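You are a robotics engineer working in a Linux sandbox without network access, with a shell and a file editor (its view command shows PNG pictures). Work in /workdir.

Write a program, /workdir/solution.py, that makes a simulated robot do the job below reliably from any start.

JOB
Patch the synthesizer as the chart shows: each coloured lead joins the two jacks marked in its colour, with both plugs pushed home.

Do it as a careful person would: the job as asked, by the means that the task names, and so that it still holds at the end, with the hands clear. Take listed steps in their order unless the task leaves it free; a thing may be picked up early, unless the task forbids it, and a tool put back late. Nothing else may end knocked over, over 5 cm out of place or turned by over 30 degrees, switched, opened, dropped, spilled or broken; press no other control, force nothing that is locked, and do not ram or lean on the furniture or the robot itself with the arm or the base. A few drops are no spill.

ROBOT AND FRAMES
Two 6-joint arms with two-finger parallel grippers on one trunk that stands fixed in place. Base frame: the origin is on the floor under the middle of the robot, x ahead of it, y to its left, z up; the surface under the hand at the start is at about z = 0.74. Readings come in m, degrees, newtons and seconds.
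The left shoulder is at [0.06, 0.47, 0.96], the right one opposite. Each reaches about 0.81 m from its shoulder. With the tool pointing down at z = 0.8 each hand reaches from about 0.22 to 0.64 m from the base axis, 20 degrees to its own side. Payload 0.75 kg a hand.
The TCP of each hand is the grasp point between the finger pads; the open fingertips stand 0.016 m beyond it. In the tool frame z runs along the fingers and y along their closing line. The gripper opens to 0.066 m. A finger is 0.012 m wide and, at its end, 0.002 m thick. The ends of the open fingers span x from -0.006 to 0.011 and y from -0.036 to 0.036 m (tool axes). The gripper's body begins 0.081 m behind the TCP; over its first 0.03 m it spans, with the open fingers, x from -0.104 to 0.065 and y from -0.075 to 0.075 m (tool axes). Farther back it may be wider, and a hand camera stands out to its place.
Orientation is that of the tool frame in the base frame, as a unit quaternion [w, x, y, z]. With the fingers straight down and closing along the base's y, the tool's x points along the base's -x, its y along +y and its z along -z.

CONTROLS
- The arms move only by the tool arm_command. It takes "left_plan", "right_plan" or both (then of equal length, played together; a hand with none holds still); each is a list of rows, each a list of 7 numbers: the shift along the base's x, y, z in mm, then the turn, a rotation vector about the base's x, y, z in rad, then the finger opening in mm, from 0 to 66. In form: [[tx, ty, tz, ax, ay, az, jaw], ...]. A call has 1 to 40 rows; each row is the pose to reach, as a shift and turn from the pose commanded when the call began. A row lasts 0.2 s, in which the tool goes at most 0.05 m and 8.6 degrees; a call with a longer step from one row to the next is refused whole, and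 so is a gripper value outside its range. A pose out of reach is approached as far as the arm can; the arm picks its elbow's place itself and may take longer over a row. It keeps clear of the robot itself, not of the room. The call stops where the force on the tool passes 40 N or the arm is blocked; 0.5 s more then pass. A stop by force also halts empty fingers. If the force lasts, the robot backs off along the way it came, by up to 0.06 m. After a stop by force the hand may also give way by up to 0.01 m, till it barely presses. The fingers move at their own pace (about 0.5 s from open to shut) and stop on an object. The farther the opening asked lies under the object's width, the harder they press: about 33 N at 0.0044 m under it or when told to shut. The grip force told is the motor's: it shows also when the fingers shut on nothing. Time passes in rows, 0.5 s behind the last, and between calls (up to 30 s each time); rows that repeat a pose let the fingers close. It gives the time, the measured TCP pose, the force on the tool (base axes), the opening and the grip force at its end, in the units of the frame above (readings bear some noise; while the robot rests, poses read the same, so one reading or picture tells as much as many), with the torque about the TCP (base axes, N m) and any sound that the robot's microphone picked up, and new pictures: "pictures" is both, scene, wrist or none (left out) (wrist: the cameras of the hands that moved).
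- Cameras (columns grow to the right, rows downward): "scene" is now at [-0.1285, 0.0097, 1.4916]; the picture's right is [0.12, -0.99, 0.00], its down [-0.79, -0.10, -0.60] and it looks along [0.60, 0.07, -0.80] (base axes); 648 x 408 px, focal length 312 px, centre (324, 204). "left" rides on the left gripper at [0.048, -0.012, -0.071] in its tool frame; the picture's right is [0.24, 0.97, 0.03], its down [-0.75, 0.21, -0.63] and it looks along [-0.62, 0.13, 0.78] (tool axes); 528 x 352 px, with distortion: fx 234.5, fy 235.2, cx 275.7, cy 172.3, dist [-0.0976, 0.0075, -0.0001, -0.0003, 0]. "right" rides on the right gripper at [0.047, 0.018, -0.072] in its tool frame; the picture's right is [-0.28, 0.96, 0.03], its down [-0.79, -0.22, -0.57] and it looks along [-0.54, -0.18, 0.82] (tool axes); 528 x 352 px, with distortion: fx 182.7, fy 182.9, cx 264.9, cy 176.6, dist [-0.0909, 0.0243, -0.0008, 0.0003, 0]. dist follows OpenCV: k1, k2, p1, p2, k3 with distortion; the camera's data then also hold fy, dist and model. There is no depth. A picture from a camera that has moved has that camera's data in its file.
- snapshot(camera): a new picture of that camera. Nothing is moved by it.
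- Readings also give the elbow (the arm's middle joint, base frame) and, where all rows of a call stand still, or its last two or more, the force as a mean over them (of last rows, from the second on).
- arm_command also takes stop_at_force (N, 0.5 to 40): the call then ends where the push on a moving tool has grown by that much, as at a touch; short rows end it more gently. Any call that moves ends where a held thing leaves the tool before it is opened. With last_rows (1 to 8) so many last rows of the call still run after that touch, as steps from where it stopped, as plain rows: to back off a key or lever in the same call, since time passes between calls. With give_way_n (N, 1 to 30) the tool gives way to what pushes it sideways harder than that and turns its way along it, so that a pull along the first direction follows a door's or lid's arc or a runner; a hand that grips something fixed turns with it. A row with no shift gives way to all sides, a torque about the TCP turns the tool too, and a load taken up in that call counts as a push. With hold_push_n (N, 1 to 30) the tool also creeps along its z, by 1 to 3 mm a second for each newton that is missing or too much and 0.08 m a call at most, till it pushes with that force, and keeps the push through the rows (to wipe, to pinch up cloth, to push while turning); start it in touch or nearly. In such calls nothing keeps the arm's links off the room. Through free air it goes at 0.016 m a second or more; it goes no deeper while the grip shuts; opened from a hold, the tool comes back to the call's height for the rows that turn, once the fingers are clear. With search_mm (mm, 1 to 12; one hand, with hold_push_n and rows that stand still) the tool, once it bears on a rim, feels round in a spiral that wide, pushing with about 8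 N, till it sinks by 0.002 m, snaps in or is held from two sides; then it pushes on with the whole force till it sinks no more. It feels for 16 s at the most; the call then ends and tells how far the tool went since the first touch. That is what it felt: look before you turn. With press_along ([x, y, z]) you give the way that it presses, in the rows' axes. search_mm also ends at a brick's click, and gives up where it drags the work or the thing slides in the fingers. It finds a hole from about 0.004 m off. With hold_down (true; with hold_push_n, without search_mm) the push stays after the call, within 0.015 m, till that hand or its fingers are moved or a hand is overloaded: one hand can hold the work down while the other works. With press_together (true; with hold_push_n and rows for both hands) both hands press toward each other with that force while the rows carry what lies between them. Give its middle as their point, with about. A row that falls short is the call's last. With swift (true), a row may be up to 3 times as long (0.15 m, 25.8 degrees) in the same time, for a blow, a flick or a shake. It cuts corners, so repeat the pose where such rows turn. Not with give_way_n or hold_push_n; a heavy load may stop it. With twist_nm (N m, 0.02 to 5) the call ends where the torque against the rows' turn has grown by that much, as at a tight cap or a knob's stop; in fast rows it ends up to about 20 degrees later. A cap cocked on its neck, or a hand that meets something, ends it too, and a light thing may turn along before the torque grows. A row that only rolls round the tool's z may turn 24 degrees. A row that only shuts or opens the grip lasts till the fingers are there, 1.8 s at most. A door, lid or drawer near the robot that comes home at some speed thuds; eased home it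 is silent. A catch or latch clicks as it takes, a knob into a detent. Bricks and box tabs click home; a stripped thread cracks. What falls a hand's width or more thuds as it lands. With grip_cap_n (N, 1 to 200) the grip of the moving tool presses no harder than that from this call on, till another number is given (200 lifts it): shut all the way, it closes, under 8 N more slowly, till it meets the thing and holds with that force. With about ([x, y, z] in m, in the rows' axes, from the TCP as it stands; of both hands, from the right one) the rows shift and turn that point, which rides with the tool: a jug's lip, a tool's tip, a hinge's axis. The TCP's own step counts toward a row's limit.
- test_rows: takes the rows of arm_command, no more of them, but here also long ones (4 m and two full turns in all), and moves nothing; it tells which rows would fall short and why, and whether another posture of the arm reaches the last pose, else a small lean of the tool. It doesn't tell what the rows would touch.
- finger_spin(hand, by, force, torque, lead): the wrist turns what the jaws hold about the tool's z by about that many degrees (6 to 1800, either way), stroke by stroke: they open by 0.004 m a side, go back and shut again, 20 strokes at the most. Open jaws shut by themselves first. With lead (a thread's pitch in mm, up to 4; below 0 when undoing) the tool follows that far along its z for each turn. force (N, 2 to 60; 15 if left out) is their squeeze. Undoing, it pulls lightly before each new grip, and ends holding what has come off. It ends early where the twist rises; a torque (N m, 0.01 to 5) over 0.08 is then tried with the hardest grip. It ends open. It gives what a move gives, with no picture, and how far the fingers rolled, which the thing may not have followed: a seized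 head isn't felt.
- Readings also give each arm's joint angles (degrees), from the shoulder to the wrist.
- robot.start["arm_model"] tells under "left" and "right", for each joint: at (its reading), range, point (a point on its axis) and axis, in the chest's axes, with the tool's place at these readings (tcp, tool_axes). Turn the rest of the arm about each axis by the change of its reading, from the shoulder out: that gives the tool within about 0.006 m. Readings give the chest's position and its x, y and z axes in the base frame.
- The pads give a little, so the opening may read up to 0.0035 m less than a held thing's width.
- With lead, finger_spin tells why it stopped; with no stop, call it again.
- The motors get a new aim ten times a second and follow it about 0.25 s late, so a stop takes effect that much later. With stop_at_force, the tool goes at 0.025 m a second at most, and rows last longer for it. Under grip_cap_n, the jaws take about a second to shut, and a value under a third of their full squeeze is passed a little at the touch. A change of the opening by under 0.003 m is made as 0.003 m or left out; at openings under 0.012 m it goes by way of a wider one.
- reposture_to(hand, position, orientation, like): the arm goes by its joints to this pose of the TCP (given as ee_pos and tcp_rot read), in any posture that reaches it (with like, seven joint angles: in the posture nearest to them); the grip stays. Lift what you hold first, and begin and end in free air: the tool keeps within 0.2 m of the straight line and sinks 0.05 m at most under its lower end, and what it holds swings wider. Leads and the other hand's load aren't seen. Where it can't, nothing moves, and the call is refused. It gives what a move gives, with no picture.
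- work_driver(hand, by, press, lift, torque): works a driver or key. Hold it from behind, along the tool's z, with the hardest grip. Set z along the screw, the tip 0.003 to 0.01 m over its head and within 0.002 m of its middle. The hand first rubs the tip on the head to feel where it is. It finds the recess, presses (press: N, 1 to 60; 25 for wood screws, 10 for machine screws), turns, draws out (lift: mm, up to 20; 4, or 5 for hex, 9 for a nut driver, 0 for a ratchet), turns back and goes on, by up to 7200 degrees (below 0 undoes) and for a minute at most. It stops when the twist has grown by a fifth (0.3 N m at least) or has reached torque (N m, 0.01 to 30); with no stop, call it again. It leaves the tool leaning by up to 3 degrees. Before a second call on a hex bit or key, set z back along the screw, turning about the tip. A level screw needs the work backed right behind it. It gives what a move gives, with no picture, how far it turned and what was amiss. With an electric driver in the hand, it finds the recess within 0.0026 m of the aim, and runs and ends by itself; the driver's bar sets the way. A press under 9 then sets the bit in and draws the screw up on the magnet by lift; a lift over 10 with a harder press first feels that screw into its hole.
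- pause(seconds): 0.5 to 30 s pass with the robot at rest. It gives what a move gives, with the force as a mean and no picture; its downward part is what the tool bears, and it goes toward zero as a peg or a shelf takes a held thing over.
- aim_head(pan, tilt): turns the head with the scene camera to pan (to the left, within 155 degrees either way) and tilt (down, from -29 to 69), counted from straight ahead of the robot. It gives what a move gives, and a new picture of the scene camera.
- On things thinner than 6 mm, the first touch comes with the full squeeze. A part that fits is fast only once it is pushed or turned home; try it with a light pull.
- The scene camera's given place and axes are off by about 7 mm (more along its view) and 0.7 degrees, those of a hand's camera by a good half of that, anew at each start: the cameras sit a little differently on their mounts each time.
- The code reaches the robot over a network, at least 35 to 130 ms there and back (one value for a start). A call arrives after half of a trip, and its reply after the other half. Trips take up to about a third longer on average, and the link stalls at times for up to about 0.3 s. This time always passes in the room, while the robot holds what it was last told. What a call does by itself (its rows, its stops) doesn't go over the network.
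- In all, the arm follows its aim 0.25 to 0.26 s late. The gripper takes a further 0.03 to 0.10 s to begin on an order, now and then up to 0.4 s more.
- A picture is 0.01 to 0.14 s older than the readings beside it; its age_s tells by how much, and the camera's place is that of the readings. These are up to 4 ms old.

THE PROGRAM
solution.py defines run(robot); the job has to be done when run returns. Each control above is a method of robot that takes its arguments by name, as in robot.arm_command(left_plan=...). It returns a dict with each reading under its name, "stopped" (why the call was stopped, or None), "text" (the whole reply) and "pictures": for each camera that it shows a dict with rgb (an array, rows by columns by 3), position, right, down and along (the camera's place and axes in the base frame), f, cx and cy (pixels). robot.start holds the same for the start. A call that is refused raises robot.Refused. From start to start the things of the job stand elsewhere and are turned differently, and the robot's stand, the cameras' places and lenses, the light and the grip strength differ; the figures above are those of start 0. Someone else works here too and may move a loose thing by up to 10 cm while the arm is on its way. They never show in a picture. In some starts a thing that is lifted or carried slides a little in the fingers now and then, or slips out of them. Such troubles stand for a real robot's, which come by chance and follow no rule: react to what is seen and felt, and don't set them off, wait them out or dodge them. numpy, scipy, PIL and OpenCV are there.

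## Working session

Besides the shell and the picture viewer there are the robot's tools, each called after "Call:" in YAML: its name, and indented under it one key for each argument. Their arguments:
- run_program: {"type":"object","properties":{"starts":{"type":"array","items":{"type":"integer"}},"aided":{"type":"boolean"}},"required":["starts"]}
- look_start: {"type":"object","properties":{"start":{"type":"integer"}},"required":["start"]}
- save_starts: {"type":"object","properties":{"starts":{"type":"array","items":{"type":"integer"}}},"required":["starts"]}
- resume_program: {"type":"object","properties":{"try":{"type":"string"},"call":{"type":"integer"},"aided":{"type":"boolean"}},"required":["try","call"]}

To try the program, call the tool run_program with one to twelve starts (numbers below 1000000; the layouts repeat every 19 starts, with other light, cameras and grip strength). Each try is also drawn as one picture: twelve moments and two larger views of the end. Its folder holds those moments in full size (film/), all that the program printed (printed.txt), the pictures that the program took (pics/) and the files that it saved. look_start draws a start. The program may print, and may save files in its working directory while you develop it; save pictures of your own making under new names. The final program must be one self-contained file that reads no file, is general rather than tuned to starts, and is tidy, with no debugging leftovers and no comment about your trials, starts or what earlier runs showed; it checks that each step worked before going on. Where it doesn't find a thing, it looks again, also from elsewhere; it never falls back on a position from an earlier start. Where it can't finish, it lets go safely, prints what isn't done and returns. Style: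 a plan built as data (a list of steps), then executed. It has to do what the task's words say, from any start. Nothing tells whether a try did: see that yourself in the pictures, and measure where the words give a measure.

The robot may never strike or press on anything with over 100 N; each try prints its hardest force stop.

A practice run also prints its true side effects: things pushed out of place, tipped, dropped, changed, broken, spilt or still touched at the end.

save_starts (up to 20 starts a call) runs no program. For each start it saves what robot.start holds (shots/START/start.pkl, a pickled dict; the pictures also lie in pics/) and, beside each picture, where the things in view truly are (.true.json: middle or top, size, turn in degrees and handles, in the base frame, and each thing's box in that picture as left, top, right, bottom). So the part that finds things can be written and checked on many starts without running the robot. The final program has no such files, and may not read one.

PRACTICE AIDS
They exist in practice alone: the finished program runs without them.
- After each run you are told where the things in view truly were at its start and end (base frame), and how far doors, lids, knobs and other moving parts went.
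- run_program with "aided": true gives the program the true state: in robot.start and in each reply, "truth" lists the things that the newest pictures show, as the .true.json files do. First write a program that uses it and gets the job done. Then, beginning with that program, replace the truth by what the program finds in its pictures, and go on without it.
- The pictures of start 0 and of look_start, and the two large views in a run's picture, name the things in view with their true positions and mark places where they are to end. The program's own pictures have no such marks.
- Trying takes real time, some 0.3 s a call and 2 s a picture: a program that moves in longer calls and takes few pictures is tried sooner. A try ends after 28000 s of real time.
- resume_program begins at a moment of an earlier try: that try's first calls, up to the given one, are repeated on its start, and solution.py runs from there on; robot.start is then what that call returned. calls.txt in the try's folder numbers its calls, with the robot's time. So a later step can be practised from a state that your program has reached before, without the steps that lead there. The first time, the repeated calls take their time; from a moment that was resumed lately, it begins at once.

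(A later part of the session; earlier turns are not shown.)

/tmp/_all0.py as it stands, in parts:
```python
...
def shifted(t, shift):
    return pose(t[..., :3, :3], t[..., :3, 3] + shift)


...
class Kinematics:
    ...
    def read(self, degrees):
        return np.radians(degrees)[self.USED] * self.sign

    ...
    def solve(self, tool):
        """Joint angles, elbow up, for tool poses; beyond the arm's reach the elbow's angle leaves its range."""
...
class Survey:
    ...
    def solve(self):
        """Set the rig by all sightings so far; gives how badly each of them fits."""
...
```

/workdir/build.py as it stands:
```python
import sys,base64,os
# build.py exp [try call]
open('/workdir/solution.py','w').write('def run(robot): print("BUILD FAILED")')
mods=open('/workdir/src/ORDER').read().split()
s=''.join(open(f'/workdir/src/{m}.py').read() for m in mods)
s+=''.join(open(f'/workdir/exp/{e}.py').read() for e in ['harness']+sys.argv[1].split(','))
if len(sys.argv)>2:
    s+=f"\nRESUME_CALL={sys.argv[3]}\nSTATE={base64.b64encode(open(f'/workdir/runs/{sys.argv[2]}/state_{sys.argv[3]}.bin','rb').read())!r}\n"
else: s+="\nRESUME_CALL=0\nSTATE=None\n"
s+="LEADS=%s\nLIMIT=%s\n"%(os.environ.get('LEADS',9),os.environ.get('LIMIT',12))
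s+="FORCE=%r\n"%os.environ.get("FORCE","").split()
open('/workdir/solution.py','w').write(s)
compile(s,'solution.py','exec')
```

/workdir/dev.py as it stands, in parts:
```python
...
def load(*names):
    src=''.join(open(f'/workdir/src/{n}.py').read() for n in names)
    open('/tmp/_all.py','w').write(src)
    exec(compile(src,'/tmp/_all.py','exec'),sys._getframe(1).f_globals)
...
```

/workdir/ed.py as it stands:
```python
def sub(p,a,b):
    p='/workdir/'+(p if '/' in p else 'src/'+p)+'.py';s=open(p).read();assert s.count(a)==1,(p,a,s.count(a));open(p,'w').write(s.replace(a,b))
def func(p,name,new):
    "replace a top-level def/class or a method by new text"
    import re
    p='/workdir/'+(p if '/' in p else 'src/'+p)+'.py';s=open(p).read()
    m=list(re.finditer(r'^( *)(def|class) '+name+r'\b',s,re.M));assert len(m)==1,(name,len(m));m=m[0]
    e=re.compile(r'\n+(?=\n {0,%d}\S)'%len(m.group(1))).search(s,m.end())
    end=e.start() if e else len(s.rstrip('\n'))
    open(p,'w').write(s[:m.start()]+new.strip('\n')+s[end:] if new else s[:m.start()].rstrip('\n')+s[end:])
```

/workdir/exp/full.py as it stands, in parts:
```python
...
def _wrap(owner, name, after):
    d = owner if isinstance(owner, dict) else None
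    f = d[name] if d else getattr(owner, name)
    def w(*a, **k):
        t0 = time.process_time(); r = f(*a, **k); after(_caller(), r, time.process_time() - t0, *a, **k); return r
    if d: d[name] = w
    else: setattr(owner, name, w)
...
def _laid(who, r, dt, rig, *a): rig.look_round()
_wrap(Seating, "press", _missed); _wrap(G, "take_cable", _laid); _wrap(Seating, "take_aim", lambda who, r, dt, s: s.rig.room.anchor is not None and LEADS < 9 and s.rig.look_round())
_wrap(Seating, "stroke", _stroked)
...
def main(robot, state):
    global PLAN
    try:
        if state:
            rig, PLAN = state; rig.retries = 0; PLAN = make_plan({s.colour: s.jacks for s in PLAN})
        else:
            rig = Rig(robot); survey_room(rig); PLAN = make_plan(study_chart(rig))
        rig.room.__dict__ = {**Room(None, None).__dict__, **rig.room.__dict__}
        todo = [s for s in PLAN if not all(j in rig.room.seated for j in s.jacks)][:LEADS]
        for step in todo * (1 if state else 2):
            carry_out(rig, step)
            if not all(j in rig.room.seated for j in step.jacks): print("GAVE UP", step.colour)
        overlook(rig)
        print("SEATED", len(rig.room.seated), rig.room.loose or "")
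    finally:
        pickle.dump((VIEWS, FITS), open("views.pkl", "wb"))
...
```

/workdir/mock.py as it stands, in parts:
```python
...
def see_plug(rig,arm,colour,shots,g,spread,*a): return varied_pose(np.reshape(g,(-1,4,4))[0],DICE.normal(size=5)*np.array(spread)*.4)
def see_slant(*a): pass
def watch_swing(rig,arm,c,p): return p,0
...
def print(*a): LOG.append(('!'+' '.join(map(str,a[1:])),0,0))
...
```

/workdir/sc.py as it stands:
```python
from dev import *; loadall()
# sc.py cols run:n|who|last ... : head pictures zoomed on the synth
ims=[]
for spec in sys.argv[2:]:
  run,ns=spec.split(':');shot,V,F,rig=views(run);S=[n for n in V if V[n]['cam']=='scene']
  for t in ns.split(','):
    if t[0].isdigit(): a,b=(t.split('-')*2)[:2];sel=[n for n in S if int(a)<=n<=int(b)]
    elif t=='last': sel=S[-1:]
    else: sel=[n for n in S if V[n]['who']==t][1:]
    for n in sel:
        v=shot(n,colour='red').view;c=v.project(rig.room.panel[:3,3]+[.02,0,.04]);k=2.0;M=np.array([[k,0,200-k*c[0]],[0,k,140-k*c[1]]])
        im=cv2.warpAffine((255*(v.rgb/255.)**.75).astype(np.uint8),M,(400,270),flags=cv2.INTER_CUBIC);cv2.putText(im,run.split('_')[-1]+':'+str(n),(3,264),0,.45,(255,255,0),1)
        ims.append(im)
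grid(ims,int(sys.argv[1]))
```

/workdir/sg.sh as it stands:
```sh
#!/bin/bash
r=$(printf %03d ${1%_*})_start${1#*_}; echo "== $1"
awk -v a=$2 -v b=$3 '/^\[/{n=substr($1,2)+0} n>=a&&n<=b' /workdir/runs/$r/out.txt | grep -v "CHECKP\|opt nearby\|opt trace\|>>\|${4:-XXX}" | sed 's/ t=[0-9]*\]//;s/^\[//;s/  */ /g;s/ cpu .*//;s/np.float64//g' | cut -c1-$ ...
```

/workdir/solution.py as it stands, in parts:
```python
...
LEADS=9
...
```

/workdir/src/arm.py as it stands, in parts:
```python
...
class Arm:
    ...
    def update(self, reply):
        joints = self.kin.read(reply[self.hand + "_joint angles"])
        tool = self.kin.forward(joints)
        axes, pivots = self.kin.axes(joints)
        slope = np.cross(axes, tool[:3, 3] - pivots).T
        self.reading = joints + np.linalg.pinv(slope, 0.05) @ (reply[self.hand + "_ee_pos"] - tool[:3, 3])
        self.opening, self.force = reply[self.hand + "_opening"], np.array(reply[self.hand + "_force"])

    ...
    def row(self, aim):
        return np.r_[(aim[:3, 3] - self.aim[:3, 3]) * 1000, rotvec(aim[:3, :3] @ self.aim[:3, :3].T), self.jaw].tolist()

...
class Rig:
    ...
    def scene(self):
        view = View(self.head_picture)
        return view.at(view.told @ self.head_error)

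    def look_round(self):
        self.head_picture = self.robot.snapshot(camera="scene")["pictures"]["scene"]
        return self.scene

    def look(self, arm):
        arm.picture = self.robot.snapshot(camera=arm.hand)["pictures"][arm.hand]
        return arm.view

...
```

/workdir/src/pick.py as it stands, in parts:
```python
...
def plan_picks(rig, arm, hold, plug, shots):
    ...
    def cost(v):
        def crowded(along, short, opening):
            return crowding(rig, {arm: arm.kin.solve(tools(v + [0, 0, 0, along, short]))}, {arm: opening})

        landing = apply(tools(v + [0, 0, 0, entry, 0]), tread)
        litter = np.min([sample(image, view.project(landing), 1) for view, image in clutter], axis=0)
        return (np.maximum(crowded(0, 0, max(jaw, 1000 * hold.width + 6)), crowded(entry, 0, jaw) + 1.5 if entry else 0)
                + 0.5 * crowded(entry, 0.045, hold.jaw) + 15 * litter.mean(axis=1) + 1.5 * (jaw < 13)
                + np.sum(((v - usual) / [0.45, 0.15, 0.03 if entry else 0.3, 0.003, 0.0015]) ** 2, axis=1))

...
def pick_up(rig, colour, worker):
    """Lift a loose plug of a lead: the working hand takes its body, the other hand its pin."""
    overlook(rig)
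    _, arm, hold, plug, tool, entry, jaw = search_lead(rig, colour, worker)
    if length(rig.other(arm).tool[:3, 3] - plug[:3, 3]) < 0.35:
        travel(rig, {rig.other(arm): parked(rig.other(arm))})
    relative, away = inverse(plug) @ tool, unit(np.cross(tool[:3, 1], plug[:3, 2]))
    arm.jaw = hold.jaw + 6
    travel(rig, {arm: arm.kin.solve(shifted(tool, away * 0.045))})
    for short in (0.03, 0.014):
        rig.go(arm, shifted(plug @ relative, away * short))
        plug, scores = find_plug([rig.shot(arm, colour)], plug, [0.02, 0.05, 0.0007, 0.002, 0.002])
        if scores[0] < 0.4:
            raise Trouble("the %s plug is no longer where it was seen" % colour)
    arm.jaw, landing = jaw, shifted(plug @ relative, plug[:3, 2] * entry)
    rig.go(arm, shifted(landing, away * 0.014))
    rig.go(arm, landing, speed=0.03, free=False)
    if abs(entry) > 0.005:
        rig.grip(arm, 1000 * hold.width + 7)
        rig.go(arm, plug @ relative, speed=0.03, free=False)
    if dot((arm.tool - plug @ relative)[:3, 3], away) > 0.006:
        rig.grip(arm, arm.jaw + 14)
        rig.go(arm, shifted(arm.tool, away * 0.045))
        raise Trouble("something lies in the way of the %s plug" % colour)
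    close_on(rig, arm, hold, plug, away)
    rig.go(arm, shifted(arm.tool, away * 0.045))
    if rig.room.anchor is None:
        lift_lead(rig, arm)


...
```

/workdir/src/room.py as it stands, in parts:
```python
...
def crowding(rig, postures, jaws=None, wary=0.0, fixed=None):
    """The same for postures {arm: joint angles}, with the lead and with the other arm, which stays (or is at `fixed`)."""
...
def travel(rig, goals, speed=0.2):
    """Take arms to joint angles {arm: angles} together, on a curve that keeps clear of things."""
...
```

```bash
cd /workdir && cat > e5.py <<'E'
from ed import *
sub('pick','''    arm.jaw = hold.jaw + 6
    travel(rig, {arm: arm.kin.solve(shifted(tool, away * 0.045))})
''','''    approach = arm.kin.solve(shifted(tool, np.outer([0.045, 0.03, 0.014], away)))
    arm.jaw = min(np.linspace(jaw + 4, hold.jaw + 6, 5), key=lambda wide: crowding(rig, {arm: approach}, {arm: wide}).max() - 0.1 * wide)
    travel(rig, {arm: approach[0]})
''')
sub('pick','0.5 * crowded(entry, 0.045, hold.jaw)','0.5 * crowded(entry, 0.04, jaw + 8)')
sub('arm','self.jaw].tolist()','float(self.jaw)].tolist()') if 0 else None
E
python e5.py; sed -i 's/^def see_slant(\*a): pass/def see_slant(*a): pass\ndef track_panel(*a): pass/' mock.py; (python mock.py 7 9 > /tmp/m1 & python mock.py 7 0 > /tmp/m2; wait; cat /tmp/m1 /tmp/m2); python - <<'E'
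s=open('/workdir/exp/full.py').read()
s=s.replace('''; _wrap(G, "take_cable", _laid); _wrap(Seating, "take_aim", lambda who, r, dt, s: s.rig.room.anchor is not None and LEADS < 9 and s.rig.look_round())''','''; _wrap(G, "lay_cable", lambda who, r, dt, rig, h, *a: rig.look(h))''')
s=s.replace('''rig, PLAN = state; rig.retries = 0;''','''rig, PLAN = state; rig.retries = 0; [a.__dict__.update(stuck=False, gripped=a.held) for a in rig.arms];''')
open('/workdir/exp/full.py','w').write(s)
E
LEADS=3 LIMIT=8 python build.py full
```

```text
layout 9 [0.47 0.1  0.79] -4
   whi r  | lay 9@194 h6 z0.1 | 
   pin l C1h=8 | lay 8@261 h5 z0.4 | 
   pur l  | lay 8@261 h6 z0.4 | 
   blu l  | lay 9@234 h6 z0.4 | 
   tea l L2h=10 | lay 10@205 h5 z0.2 | 
   gre l L2h=10 | lay 8@244 h7 z0.4 | 
   ora l T2h=10 L2h=9 | lay 9@215 h7 z0.6 | 
   yel l L2h=9 | lay 9@208 h7 z0.6 | 
   red l T2h=9 I2h=10 L2h=8 | lay 10@214 h7 z0.8 | C9
   cpu 42
layout 0 [0.51 0.09 0.8 ] -4
   whi r  | lay 9@206 h6 z0.4 | 
   pin l  | lay 8@260 h5 z0.5 | 
   pur l  | lay 8@261 h6 z0.4 | 
   blu l L2h=10 | lay 9@232 h6 z0.4 | M7
   tea l  | lay 10@199 h5 z0.4 | HANG7
   gre l C1h=9 L2h=10 | lay 9@247 h7 z0.3 | 
   ora l L2h=9 | lay 8@223 h7 z0.6 | M7 L7
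   yel l L2h=9 | lay 10@225 h7 z0.4 | M8
   red l I2h=9 L2h=7 | lay 10@213 h8 z0.9 | M7 W10 L9 v8
   cpu 45
```

Call:
run_program:
  starts: [58,71,75,57]

```text
start 58: the program ran to its end; ended at 691 s after 463 calls; force stops 0; side effects: none; picture: runs/039_start58/film.png
truly, at the start (base frame, m): red patch lead middle [0.263, -0.35, 0.745]; red plug middle [0.302, -0.251, 0.749], turned -33.0 degrees; red plug middle [0.328, -0.253, 0.749], turned 129.0 degrees; orange patch lead middle [0.38, 0.383, 0.747]; orange plug middle [0.333, 0.262, 0.749], turned -164.0 degrees; orange plug middle [0.358, 0.314, 0.749], turned 122.0 degrees; yellow patch lead middle [0.296, 0.457, 0.745]; yellow plug middle [0.292, 0.34, 0.749], turned 11.0 degrees; yellow plug middle [0.316, 0.353, 0.749], turned -2.0 degrees; green patch lead middle [0.519, 0.398, 0.745]; green plug middle [0.502, 0.27, 0.749], turned -19.0 degrees; green plug middle [0.499, 0.327, 0.749], turned 149.0 degrees; teal patch lead middle [0.592, 0.413, 0.745]; teal plug middle [0.603, 0.291, 0.749], turned -179.0 degrees; teal plug middle [0.681, 0.341, 0.749], turned 56.0 degrees; blue patch lead middle [0.43, -0.323, 0.745]
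truly, at the end (base frame, m): red patch lead middle [0.266, -0.35, 0.745]; red plug middle [0.302, -0.249, 0.749], turned -24.0 degrees; red plug middle [0.328, -0.253, 0.749], turned 137.0 degrees; orange patch lead middle [0.384, 0.386, 0.747]; orange plug middle [0.336, 0.267, 0.749], turned -150.0 degrees; orange plug middle [0.358, 0.313, 0.749], turned 122.0 degrees; yellow patch lead middle [0.296, 0.457, 0.745]; yellow plug middle [0.292, 0.34, 0.749], turned 11.0 degrees; yellow plug middle [0.316, 0.353, 0.749], turned -2.0 degrees; green patch lead middle [0.523, 0.393, 0.745]; green plug middle [0.502, 0.271, 0.749], turned -12.0 degrees; green plug middle [0.495, 0.314, 0.749], turned 144.0 degrees; teal patch lead middle [0.592, 0.413, 0.745]; teal plug middle [0.603, 0.291, 0.749], turned -178.0 degrees; teal plug middle [0.681, 0.341, 0.749], turned 55.0 degrees; blue patch lead middle [0.43, -0.323, 0.745]

start 71: the program ran to its end; ended at 962 s after 608 calls; force stops 0; side effects: none; picture: runs/039_start71/film.png
truly, at the start (base frame, m): red patch lead middle [0.358, -0.356, 0.751]; red plug middle [0.343, -0.242, 0.754], turned 2.0 degrees; red plug middle [0.374, -0.251, 0.754], turned 0.0 degrees; orange patch lead middle [0.479, 0.408, 0.752]; orange plug middle [0.359, 0.432, 0.754], turned 102.0 degrees; orange plug middle [0.42, 0.287, 0.754], turned 162.0 degrees; yellow patch lead middle [0.325, 0.335, 0.75]; yellow plug middle [0.345, 0.209, 0.754], turned -167.0 degrees; yellow plug middle [0.394, 0.263, 0.754], turned -161.0 degrees; green patch lead middle [0.598, 0.403, 0.75]; green plug middle [0.564, 0.296, 0.754], turned -8.0 degrees; green plug middle [0.598, 0.291, 0.754], turned 165.0 degrees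; teal patch lead middle [0.673, 0.378, 0.75]; teal plug middle [0.669, 0.266, 0.754], turned 168.0 degrees; teal plug middle [0.738, 0.28, 0.754], turned 72.0 degrees; blue patch lead middle [0.408, -0.36, 0.752]
truly, at the end (base frame, m): red patch lead middle [0.358, -0.356, 0.751]; red plug middle [0.343, -0.242, 0.754], turned 2.0 degrees; red plug middle [0.374, -0.251, 0.754], turned 0.0 degrees; orange patch lead middle [0.483, 0.404, 0.75]; orange plug middle [0.357, 0.423, 0.754], turned -79.0 degrees; orange plug middle [0.427, 0.288, 0.754], turned 95.0 degrees; yellow patch lead middle [0.323, 0.336, 0.75]; yellow plug middle [0.346, 0.213, 0.754], turned -163.0 degrees; yellow plug middle [0.395, 0.262, 0.754], turned -160.0 degrees; green patch lead middle [0.597, 0.403, 0.75]; green plug middle [0.566, 0.296, 0.754], turned -1.0 degrees; green plug middle [0.598, 0.291, 0.754], turned 163.0 degrees; teal patch lead middle [0.673, 0.378, 0.75]; teal plug middle [0.669, 0.266, 0.754], turned 168.0 degrees; teal plug middle [0.738, 0.28, 0.754], turned 72.0 degrees; blue patch lead middle [0.408, -0.36, 0.752]

start 75: the program ran to its end; ended at 884 s after 561 calls; force stops 0; side effects: none; picture: runs/039_start75/film.png
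truly, at the start (base frame, m): red patch lead middle [0.425, -0.17, 0.751]; red plug middle [0.469, -0.064, 0.755], turned 142.0 degrees; red plug middle [0.503, -0.092, 0.755], turned 141.0 degrees; orange patch lead middle [0.305, 0.499, 0.751]; orange plug middle [0.301, 0.386, 0.755], turned 17.0 degrees; orange plug middle [0.326, 0.392, 0.755], turned -180.0 degrees; yellow patch lead middle [0.246, 0.456, 0.751]; yellow plug middle [0.209, 0.353, 0.755], turned 0.0 degrees; yellow plug middle [0.269, 0.34, 0.755], turned 26.0 degrees; green patch lead middle [0.453, 0.548, 0.751]; green plug middle [0.437, 0.443, 0.755], turned 4.0 degrees; green plug middle [0.464, 0.433, 0.755], turned 173.0 degrees; teal patch lead middle [0.581, 0.506, 0.751]; teal plug middle [0.566, 0.398, 0.755], turned 17.0 degrees; teal plug middle [0.657, 0.407, 0.755], turned -159.0 degrees; blue patch lead middle [0.513, -0.211, 0.751]
truly, at the end (base frame, m): red patch lead middle [0.425, -0.17, 0.751]; red plug middle [0.469, -0.064, 0.755], turned 142.0 degrees; red plug middle [0.503, -0.092, 0.755], turned 141.0 degrees; orange patch lead middle [0.305, 0.499, 0.751]; orange plug middle [0.301, 0.386, 0.755], turned 17.0 degrees; orange plug middle [0.326, 0.392, 0.755], turned -180.0 degrees; yellow patch lead middle [0.246, 0.456, 0.751]; yellow plug middle [0.269, 0.34, 0.755], turned 26.0 degrees; green patch lead middle [0.453, 0.548, 0.751]; green plug middle [0.437, 0.443, 0.755], turned 4.0 degrees; green plug middle [0.464, 0.433, 0.755], turned 173.0 degrees; teal patch lead middle [0.581, 0.506, 0.751]; teal plug middle [0.566, 0.398, 0.755], turned 17.0 degrees; teal plug middle [0.657, 0.407, 0.755], turned -159.0 degrees; blue patch lead middle [0.513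, -0.212, 0.751]; blue plug middle [0.557, -0.105, 0.755], turned -25.0 degrees
EXC

start 57: the program ran to its end; ended at 728 s after 483 calls; force stops 0; side effects: none; picture: runs/039_start57/film.png
truly, at the start (base frame, m): red patch lead middle [0.455, -0.305, 0.743]; red plug middle [0.41, -0.213, 0.747], turned 5.0 degrees; red plug middle [0.47, -0.182, 0.747], turned 179.0 degrees; orange patch lead middle [0.455, 0.467, 0.743]; orange plug middle [0.398, 0.38, 0.747], turned -9.0 degrees; orange plug middle [0.447, 0.344, 0.747], turned 147.0 degrees; yellow patch lead middle [0.321, 0.441, 0.743]; yellow plug middle [0.33, 0.324, 0.747], turned -169.0 degrees; yellow plug middle [0.383, 0.348, 0.747], turned -158.0 degrees; green patch lead middle [0.613, 0.449, 0.743]; green plug middle [0.578, 0.348, 0.747], turned 162.0 degrees; green plug middle [0.593, 0.337, 0.747], turned 15.0 degrees; teal patch lead middle [0.677, 0.425, 0.743]; teal plug middle [0.637, 0.321, 0.747], turned 75.0 degrees; teal plug middle [0.688, 0.31, 0.747], turned 171.0 degrees; blue patch lead middle [0.501, -0.273, 0.745]
truly, at the end (base frame, m): red patch lead middle [0.455, -0.306, 0.743]; red plug middle [0.41, -0.213, 0.747], turned 5.0 degrees; red plug middle [0.47, -0.182, 0.747], turned 177.0 degrees; orange patch lead middle [0.455, 0.467, 0.743]; orange plug middle [0.398, 0.38, 0.747], turned -9.0 degrees; orange plug middle [0.447, 0.344, 0.747], turned 147.0 degrees; yellow patch lead middle [0.321, 0.441, 0.743]; yellow plug middle [0.33, 0.324, 0.747], turned -169.0 degrees; yellow plug middle [0.383, 0.348, 0.747], turned -158.0 degrees; green patch lead middle [0.613, 0.449, 0.743]; green plug middle [0.578, 0.348, 0.747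], turned 162.0 degrees; green plug middle [0.593, 0.337, 0.747], turned 15.0 degrees; teal patch lead middle [0.677, 0.425, 0.743]; teal plug middle [0.637, 0.321, 0.747], turned 75.0 degrees; teal plug middle [0.688, 0.31, 0.747], turned 171.0 degrees; blue patch lead middle [0.501, -0.272, 0.745]
```

```bash
cd /workdir; python sm.py 39 | cut -c1-700; python sc.py 4 39_57:last 39_58:last 39_71:last 39_75:last; cp v/a.png v/b.png; python vw.py 3 0.8 39_57:see_jacks >/dev/null; python - <<'E'
import cv2,numpy as np
a=cv2.imread('/workdir/v/a.png');b=cv2.imread('/workdir/v/b.png');b=cv2.resize(b,(a.shape[1],int(b.shape[0]*a.shape[1]/b.shape[1])))
cv2.imwrite('/workdir/v/a.png',np.vstack([b,a[-562:]]))
E
```

```text
start57 
  white: P74 H102 C114 <left hand does not see white plug> C118 HANG118 Ir135... H170 T185 Ir191.. L217 
  pink: P225 H246 C258 Il274.. H303 T317 Il324.. L347 
  purple: P355 H372 C384 Il400.. H425 T440 Il447.. L470 <SEATED 6>
start58 
  white: P74 H90 C104 Ir120.. H147 T161 Ir167.. L192 
  pink: P200 H222 C234 Il250.. H278 T291 Il297.. L325 
  purple: P333 H349 C361 Il377.. H406 T419 Il425.. L452 <SEATED 6>
start71 
  white: P74 H90 C102 Ir118.. H145 T160 Ir166.. L190 
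  pink: P198 H215 H225 C237 Ir253.. H283 T300 Ir306 S322 <pink plug does not find its jack> T325 Ir331b.. L374 
  purple: P382 H402 H412 C424 Ir440.. H470 T485 Ir491b S524 <purple plug does not find its jack> T527 Ir533bb.. L598 <SEATED 6>
start75 
  white: P74 H90 H100 C112 Il128.. H154 T169 Il175.. L201 
  pink: P209 H228 C240 Il264.. H287 T302 <right hand got no good hold> T310 Il316.. L339 
  purple: P347 <purple plug is no longer where it was seen> P377 <right hand got no good hold> P414 <purple plug is no longer where it was seen> P446 <purple plug is no longer where it was seen> P475 <purple plug is no longer where it was seen> P500 <purple plug is no longer where it was seen> <GAVE UP purple> P532 <purple plug is no longer where it was seen> Exception: too many troubles
```

View /workdir/v/a.png

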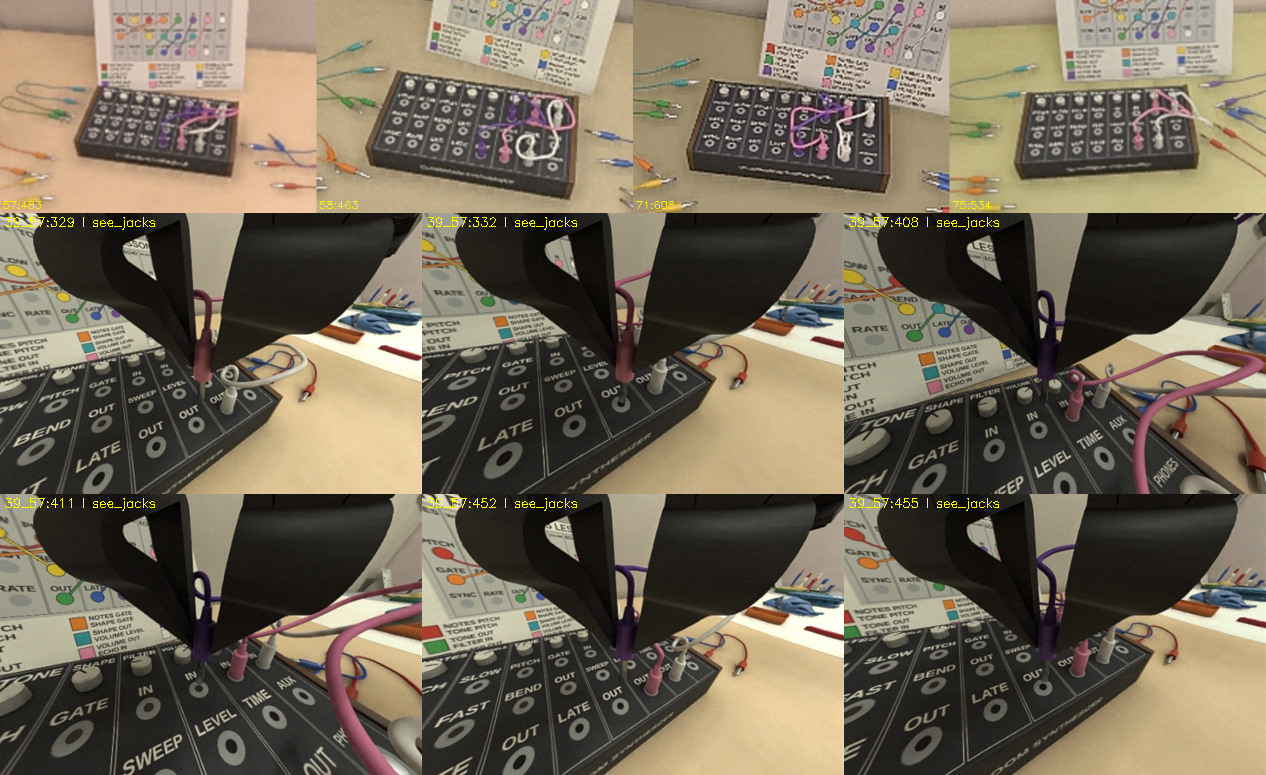

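```bash
cd /workdir && W=130 ./sg.sh 39_75 347 414 "opt travel\|fit fit\|opt view\|mv travel\|mv withdraw"; W=130 ./sg.sh 39_71 306 325 "opt travel\|fit see_own\|mv withdraw"; W=130 ./sg.sh 39_71 491 527 "opt \|fit see_own\|mv withdraw\|mv brush"; python vw.py 3 0.8 39_75:352-380 39_71:309-315
```

```text
== 39_75
347 PICK_UP purple left
348 mv follow l 369 419 1119 e 0.6 -0.9 -1.5 F -2 2 2 o 23.2 r 472 -84 966 e 0.1 0.6 -0.4 F 10 7 0 o 35.7
349 mv follow l 369 419 1120 e -0.5 -0.8 -0.0 F -1 -0 -5 o 23.2 r 476 -131 996 e 1.3 -1.3 -1.3 F 8 5 0 o 35.7
350 mv follow l 370 419 1118 e 1.1 -0.8 -2.2 F -1 -2 -0 o 23.2 r 473 -178 1027 e 0.7 -1.2 2.3 F 9 6 2 o 35.7
351 mv follow l 370 421 1118 e 0.4 1.3 -1.9 F -4 1 -3 o 23.2 r 369 -421 1122 e -0.8 -0.6 1.7 F 6 1 4 o 35.7
352 rings track_panel 18
353 mv follow r 588 -106 854 e -1.5 0.7 1.0 F -12 -9 -0 o 65.7
355 mv follow r 589 -107 857 e 1.2 -0.6 0.1 F 0 0 2 o 65.7
356 mv follow r 588 -106 860 e -0.2 -0.5 0.2 F -11 -9 -1 o 65.7
357 loose [('648 -41 752', (1.11)), ('609 -69 754', (0.93))]
357 opt plan_picks 217.7 1.12 -0.47 -0.84 -0.00 0.00
357 opt plan_picks 260.2 1.40 -0.83 0.00 -0.00 0.00
357 opt plan_picks 22.1 1.00 -0.25 -0.85 -0.00 0.00
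357 opt plan_picks 34.9 1.29 -0.66 -0.01 -0.00 0.00
358 mv follow l 435 479 858 e -0.5 0.8 1.7 F 2 -0 3 o 66.1
360 mv follow l 430 416 859 e -0.8 0.3 -0.9 F 8 -1 -1 o 66.1
361 loose []
362 mv follow r 554 -114 855 e -0.3 -1.0 -1.0 F 15 10 -2 o 65.7
363 mv follow r 519 -123 852 e 0.9 -0.7 -0.8 F 10 6 -2 o 65.7
365 mv follow r 549 -163 846 e 1.5 -1.9 0.4 F -13 -5 1 o 65.7
366 loose [('613 -69 750', (0.58))]
366 opt plan_picks 95.5 0.62 -0.09 -0.67 -0.00 0.00
366 opt plan_picks 126.6 1.00 -0.73 -0.02 0.00 0.00
367 mv follow l 285 448 856 e 0.1 0.1 0.2 F 6 1 -2 o 66.1
369 mv follow l 269 386 861 e 0.7 -1.4 0.5 F 6 -2 -2 o 66.1
370 loose []
370 chosen 22.1 right 609 -69 754 entry 0 16.0
371 mv follow r 587 -63 804 e -0.5 -1.4 -0.5 F 11 6 -5 o 43.7
372 mv pick_up r 591 -60 792 e -0.2 0.2 1.4 F -9 -6 4 o 43.7
373 fit pick_up 0.29 d -0.1 -0.3 0.2 tilt 0.1 -0.3
Trouble: the purple plug is no longer where it was seen
373 RECOVER
377 PICK_UP purple left
378 mv follow l 291 376 945 e -1.6 0.1 -0.3 F 1 -2 -4 o 66.1 r 573 -125 906 e 1.0 0.4 -1.4 F 9 5 -3 o 43.7
379 mv follow l 306 377 966 e -2.0 -0.3 -0.1 F -1 -1 -5 o 66.1 r 563 -164 946 e 0.3 -1.3 -2.4 F 6 4 -1 o 43.7
380 mv follow l 314 378 976 e -1.0 -0.4 -0.3 F -4 0 -3 o 66.1 r 555 -182 968 e -0.2 0.4 -0.2 F 9 6 -2 o 43.7
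381 mv follow l 370 421 1121 e 0.2 0.6 0.5 F 2 -0 -2 o 66.1 r 371 -421 1123 e 0.6 -1.2 3.0 F 6 3 4 o 43.7
382 rings track_panel 17
383 mv follow r 585 -105 863 e 0.3 -0.9 2.8 F -13 -10 -2 o 65.7
385 mv follow r 595 -136 838 e -2.0 -0.4 -2.4 F -1 0 2 o 65.7
386 mv follow r 610 -152 842 e -0.7 0.6 0.1 F 3 1 3 o 65.7
387 loose [('609 -69 754', (0.83)), ('649 -42 752', (0.79))]
387 opt plan_picks 20.7 1.06 -0.34 -0.74 -0.00 0.00
387 opt plan_picks 33.4 1.33 -0.68 0.01 -0.00 0.00
387 opt plan_picks 262.7 1.16 -0.55 -0.68 0.00 0.00
387 opt plan_picks 279.7 1.42 -0.86 0.04 -0.00 0.00
388 mv follow l 434 486 865 e -1.5 -0.3 2.4 F 2 -0 2 o 66.1
390 mv follow l 427 405 864 e -1.5 1.2 0.1 F 9 -3 -2 o 66.1
391 loose []
392 mv follow r 518 -121 866 e 1.3 1.0 0.9 F 10 7 -1 o 65.7
394 mv follow r 539 -146 851 e 1.1 -0.3 0.5 F -14 -6 0 o 65.7
395 mv follow r 547 -156 851 e -0.0 -0.5 0.2 F -15 -6 2 o 65.7
396 loose [('609 -70 754', (0.66)), ('649 -43 752', (0.48))]
396 opt plan_picks 22.1 0.98 -0.22 -0.87 -0.00 0.00
396 opt plan_picks 36.3 1.32 -0.67 0.02 -0.00 0.00
396 opt plan_picks 264.8 1.07 -0.46 -0.77 -0.00 0.00
396 opt plan_picks 252.3 1.29 -0.79 -0.02 -0.01 0.00
397 mv follow l 282 428 858 e 1.7 -0.7 0.8 F 6 -1 -2 o 66.1
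399 mv follow l 268 391 869 e -0.4 0.1 0.5 F 5 -2 -2 o 66.1
400 loose []
400 chosen 20.7 right 609 -69 754 entry 0 16.0
401 mv follow r 582 -63 803 e -1.1 -0.4 -1.1 F 11 6 -5 o 43.7
402 mv pick_up r 589 -61 791 e 0.1 -0.1 0.9 F -10 -6 3 o 43.7
403 fit pick_up 0.50 d -0.5 -0.6 0.6 tilt -1.0 -0.4
404 mv pick_up r 593 -58 776 e 0.7 0.5 1.0 F -9 -7 4 o 43.7
405 fit pick_up 0.49 d -0.2 0.0 0.0 tilt -0.6 0.1
406 mv pick_up r 592 -59 774 e -0.2 -0.0 0.4 F -4 -4 0 o 16.0
407 mv pick_up r 597 -57 762 e 0.0 0.9 1.0 F -9 -5 5 o 16.0
408 grip r 0 0.0 F -7 -5 4
409 grip r 16.0 16.0 F 0 -0 2
410 mv close_on r 582 -63 809 e -0.6 -0.3 -0.5 F 10 6 -5 o 16.0
Trouble: the right hand got no good hold
410 RECOVER
414 PICK_UP purple left
== 39_71
306 grip l 0 2.2 F -9 12 0
306 closed held 3.3 -0.0 5.9 phi 73.0
306 PLUG_IN right pink 6
307 rings track_panel 16
307 opt plan_waiting 0.6 0.47 0.01 0.91 0.55 0.26 -1.28
308 mv follow r 518 -86 952 e -1.5 0.9 0.5 F -10 -8 -2 o 12.3 l 467 7 915 e 0.2 0.4 -0.4 F 10 -8 0 o 2.2
309 mv take_aim r 520 -86 901 e -0.3 0.2 0.2 F 2 3 2 o 12.3
310 held firm 6.6 -0.6 25.3 lat 0.2 slid 0.1 0.80
311 rings see_jacks 18
312 mv stir r 520 -88 871 e -0.7 -0.6 -1.9 F 11 7 -2 o 12.3
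313 mv stir r 521 -87 870 e 0.5 0.2 1.3 F -2 -2 2 o 12.3
314 rings see_jacks 12
315 held firm 8.7 -1.0 24.5 lat -0.3 slid 1.6 0.71
315 aim held 6.6 -0.6 25.3 phi 20.7 fix -0.0 0.1 1.4 tip 1.1 -1.2 10.1
316 mv plug_in r 520 -88 900 e -0.2 -0.9 -0.4 F 0 0 -5 o 12.3
317 grip l 36.0 36.4 F 6 -7 -3
322 SHOW_PLUG right pink
322 opt show_plug 0.0 0.29 -0.04 0.99 -0.01 -0.00 1.11 -0.77 1.25
323 mv follow r 293 -42 1015 e 0.1 -0.2 -0.5 F 6 9 1 o 12.3 l 251 2 985 e -0.5 0.4 1.8 F 1 -7 -2 o 66.1
324 fit see_slant 1.28 d 2.1 -0.0 2.5 tilt -0.0 -0.0
325 held see_slant 6.4 -0.9 25.6 lat -0.2 slid 0.0 0.84
325 slant held 6.4 -0.9 25.6 phi 20.7 1.28
Trouble: the pink plug does not find its jack
325 RECOVER
325 TAKE_CABLE right pink
325 opt take_cable 0.5 0.33 -0.13 1.01 0.15 0.05 1.19 -1.98 1.36
== 39_71
491 grip l 0 1.7 F -3 9 0
491 closed held 1.4 -0.0 4.3 phi 73.6
491 PLUG_IN right purple 5
492 rings track_panel 6
493 mv follow r 519 -46 948 e -3.0 0.8 -3.3 F 0 -0 -4 o 12.3 l 467 47 913 e -0.3 0.3 -0.5 F 9 -8 1 o 1.7
494 mv take_aim r 523 -47 902 e 0.2 0.3 1.0 F -3 -1 2 o 12.3
495 held firm 6.6 -0.4 26.0 lat 0.9 slid 0.0 0.92
496 rings see_jacks 14
497 mv stir r 523 -47 871 e 0.3 0.7 -2.0 F 12 10 -2 o 12.3
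498 mv stir r 523 -46 870 e 0.2 1.2 1.2 F 5 5 1 o 12.3
499 rings see_jacks 11
515 @ brushed 14.0 1.5
516 rings see_jacks 12
517 held firm 5.3 -0.8 25.4 lat 0.0 slid 1.3 0.91
517 aim held 6.6 -0.4 26.0 phi 23.6 fix -0.4 -0.1 1.3 tip -0.2 -0.7 8.2
518 mv plug_in r 523 -48 898 e 0.5 -0.4 -2.2 F 3 0 -4 o 12.3
519 grip l 36.0 35.8 F 9 -8 -2
524 SHOW_PLUG right purple
525 mv follow r 291 2 1013 e 0.1 0.2 -1.7 F 5 11 1 o 12.3 l 305 61 982 e -0.2 0.9 -0.2 F 6 -5 -3 o 65.8
526 fit see_slant 1.13 d 0.1 -1.2 2.0 tilt -1.0 -0.0
527 held see_slant 5.3 -0.6 25.6 lat 0.5 slid 1.2 0.94
527 slant held 5.3 -0.6 25.6 phi 22.6 1.13
Trouble: the purple plug does not find its jack
527 RECOVER
527 TAKE_CABLE right purple
```

View /workdir/v/a.png

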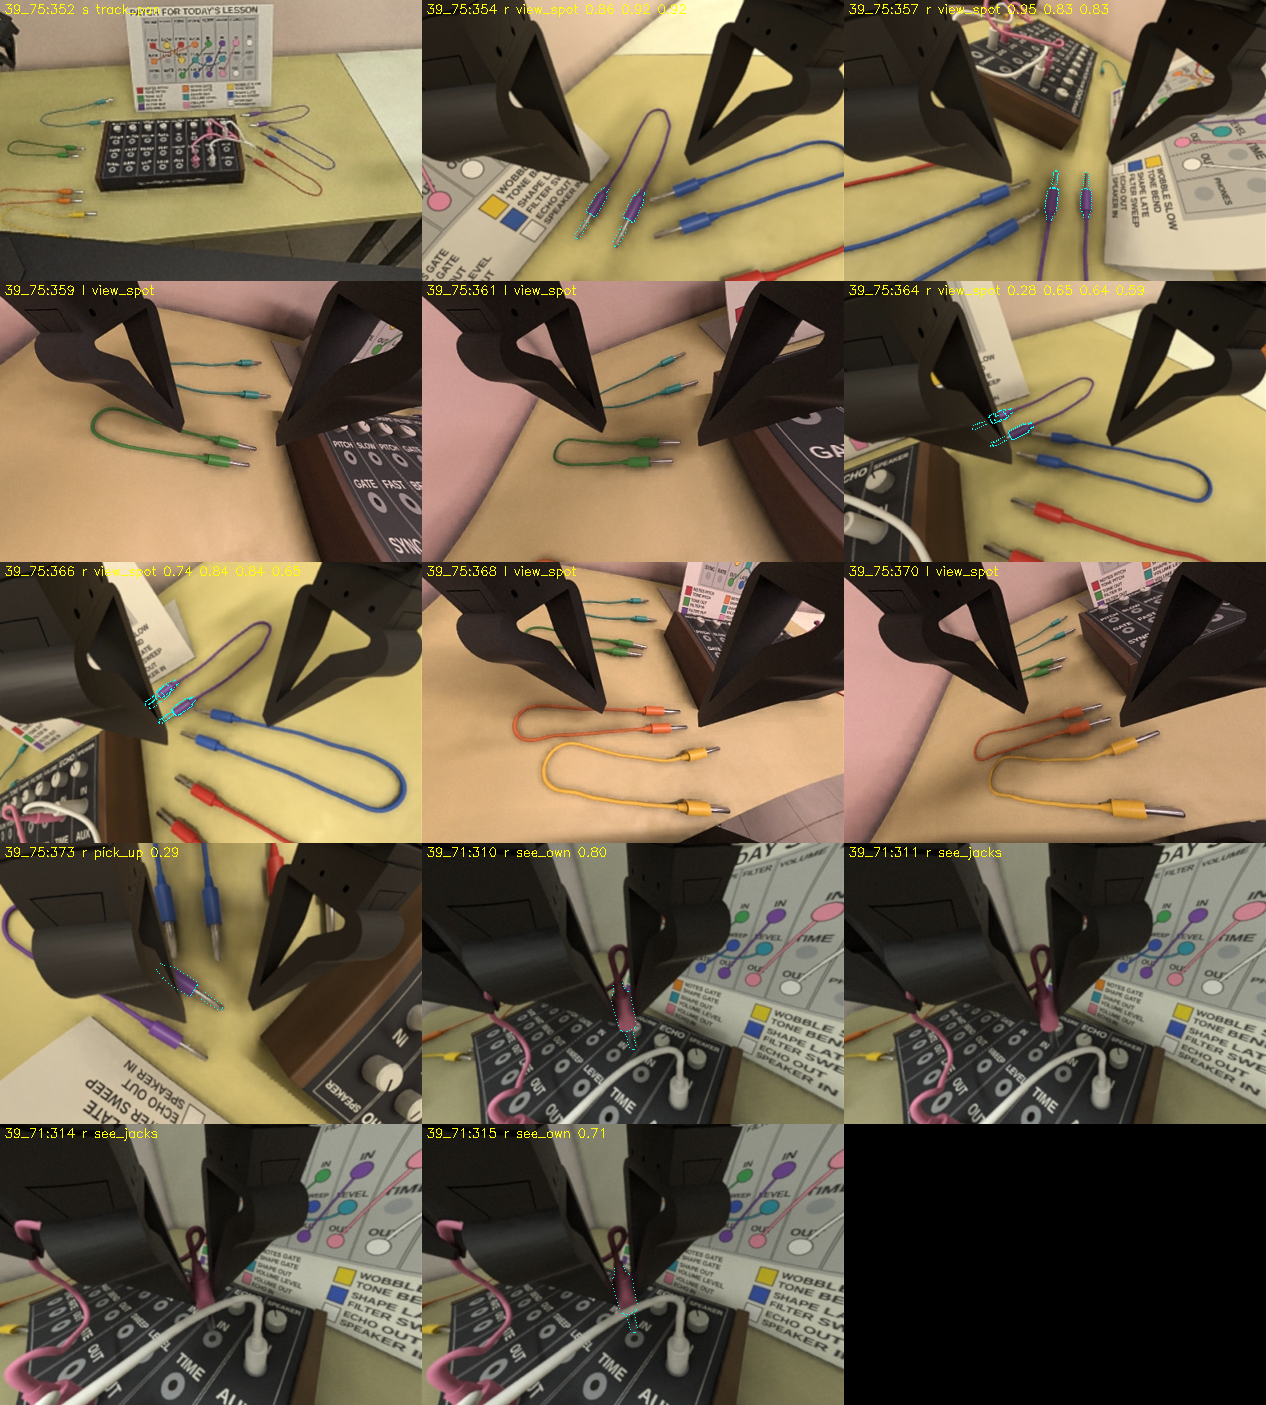

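```bash
cd /workdir && python - <<'E'
import glob,re
for f in sorted(glob.glob('runs/03[689]*/out.txt')):
    L=open(f).read().split('\n');col=None;opts=[];out=[]
    for i,l in enumerate(L):
        if 'PICK_UP' in l: col=l.split()[-2];opts=[]
        m=re.search(r'opt plan_picks (\S+) (\S+) (\S+) (\S+)',l)
        if m: opts.append(tuple(map(float,m.groups())))
        m=re.search(r'\[(\d+).*chosen (\S+) (\w+) (\S+) (\S+) (\S+)',l)
        if m and opts:
            o=min(opts);res=next((x for x in L[i:] if 'Trouble' in x or 'closed' in x),'')
            if float(m[2])>9 or abs(o[2])>.3 or abs(o[3])>.35: out.append('%s@%s c%s %s(%s,%s,%s) s%.1f r%.2f t%.2f %s'%(col[:3],m[1],m[2],m[3][0],m[4],m[5],m[6],*o[1:],'ok' if 'closed' in res else 'FAIL'))
    if out: print(f[5:16],'; '.join(out[:5]))
E
python - <<'E'
import json,glob
d=json.load(open(glob.glob('/workdir/shots/113/pics/*scene.true.json')[0]));d=d if isinstance(d,list) else d.get('things',d);print(len(d),d[1])
E
```

```text
036_start25 tea@583 c9.5 l(669,241,743) s0.9 r0.05 t0.64 ok; blu@694 c28.2 r(587,-166,757) s1.3 r-0.22 t-0.20 FAIL; blu@712 c16.7 r(589,-156,744) s1.5 r-0.29 t-0.08 ok
036_start26 pur@1471 c24.0 r(418,-5,803) s1.4 r-0.06 t-0.07 ok
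036_start28 ora@200 c12.5 l(394,314,743) s1.4 r-0.00 t0.00 ok
036_start30 yel@673 c9.5 l(388,79,809) s1.6 r-0.10 t-0.08 ok; yel@960 c9.7 l(361,152,809) s1.2 r-0.07 t-0.24 ok; tea@1665 c27.5 r(278,3,742) s1.6 r-0.10 t-0.18 FAIL; tea@1692 c25.3 r(278,5,744) s1.7 r-0.05 t-0.76 FAIL; tea@1755 c41.5 r(287,0,747) s1.4 r-0.11 t-0.19 FAIL
036_start32 yel@576 c24.8 l(414,188,818) s1.6 r-0.00 t-0.18 ok; tea@1001 c48.8 l(457,28,815) s-0.1 r-0.14 t-0.32 ok; tea@1044 c12.8 l(376,133,755) s2.0 r-0.19 t0.24 ok; tea@1193 c11.0 l(408,36,815) s1.2 r-0.01 t-0.02 ok
036_start33 red@80 c11.2 r(337,-241,754) s1.6 r-0.00 t-0.00 ok; gre@539 c15.4 r(449,-85,811) s1.6 r-0.00 t0.04 ok; blu@724 c9.9 r(423,-244,755) s1.4 r-0.00 t0.01 ok; pin@1012 c12.0 r(380,-99,753) s1.4 r0.04 t0.09 ok
036_start34 yel@621 c17.7 l(386,185,810) s1.0 r-0.08 t0.11 ok; yel@1906 c27.4 l(406,264,741) s1.2 r0.35 t0.00 ok
036_start35 ora@726 c19.9 l(329,156,739) s1.0 r-0.31 t-0.00 FAIL; ora@740 c14.5 l(329,157,740) s1.0 r-0.33 t-0.00 FAIL; ora@754 c15.8 l(329,157,739) s1.0 r-0.33 t-0.00 FAIL; ora@768 c16.9 l(329,156,739) s1.1 r-0.32 t-0.00 FAIL; ora@1704 c10.0 l(321,161,737) s1.0 r-0.00 t-0.28 FAIL
036_start36 yel@622 c14.6 l(411,205,813) s1.5 r-0.02 t-0.25 ok; yel@839 c26.9 l(389,173,816) s1.5 r0.21 t0.19 ok; yel@1682 c12.6 l(356,202,819) s1.6 r0.07 t0.03 ok; yel@1752 c20.4 l(351,181,815) s1.3 r0.08 t-0.11 FAIL; yel@1845 c32.6 l(346,187,813) s1.3 r-0.19 t0.14 ok
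036_start56 ora@407 c13.9 l(290,317,760) s1.4 r0.02 t0.20 FAIL; ora@428 c11.9 l(298,292,759) s1.5 r0.02 t0.13 ok; pur@1142 c22.7 r(609,-68,754) s1.1 r-0.38 t-0.74 FAIL
038_start59 pur@332 c5.6 r(589,-147,757) s1.2 r-0.19 t-0.36 ok
038_start61 tea@917 c17.1 l(673,276,744) s1.6 r0.45 t-0.00 FAIL; tea@955 c18.4 l(680,293,744) s1.6 r0.46 t0.08 ok
038_start70 ora@869 c10.9 l(365,343,751) s1.4 r-0.01 t0.00 ok
038_start72 ora@864 c11.7 l(274,273,740) s1.4 r-0.00 t-0.00 ok
038_start74 ora@861 c9.3 l(260,333,753) s1.6 r-0.11 t0.06 ok
038_start75 whi@200 c51.5 r(543,36,820) s2.4 r-0.20 t0.84 FAIL; whi@236 c22.6 r(493,-16,871) s2.0 r0.10 t-0.14 FAIL
039_start75 pur@370 c22.1 r(609,-69,754) s1.0 r-0.25 t-0.85 FAIL; pur@400 c20.7 r(609,-69,754) s1.1 r-0.34 t-0.74 FAIL; pur@437 c13.1 r(592,-92,752) s0.9 r-0.13 t-0.80 FAIL; pur@468 c13.1 r(591,-91,753) s1.0 r-0.16 t-0.76 FAIL; pur@493 c11.7 r(591,-91,753) s1.0 r-0.19 t-0.71 FAIL
16 {'name': 'red plug', 'centre': [0.469, -0.064, 0.755], 'size': [0.014, 0.014, 0.066], 'yaw': 142.0, 'tilt': 90, 'foot_top_z': [0.748, 0.762], 'box': [389, 226, 408, 241]}
```

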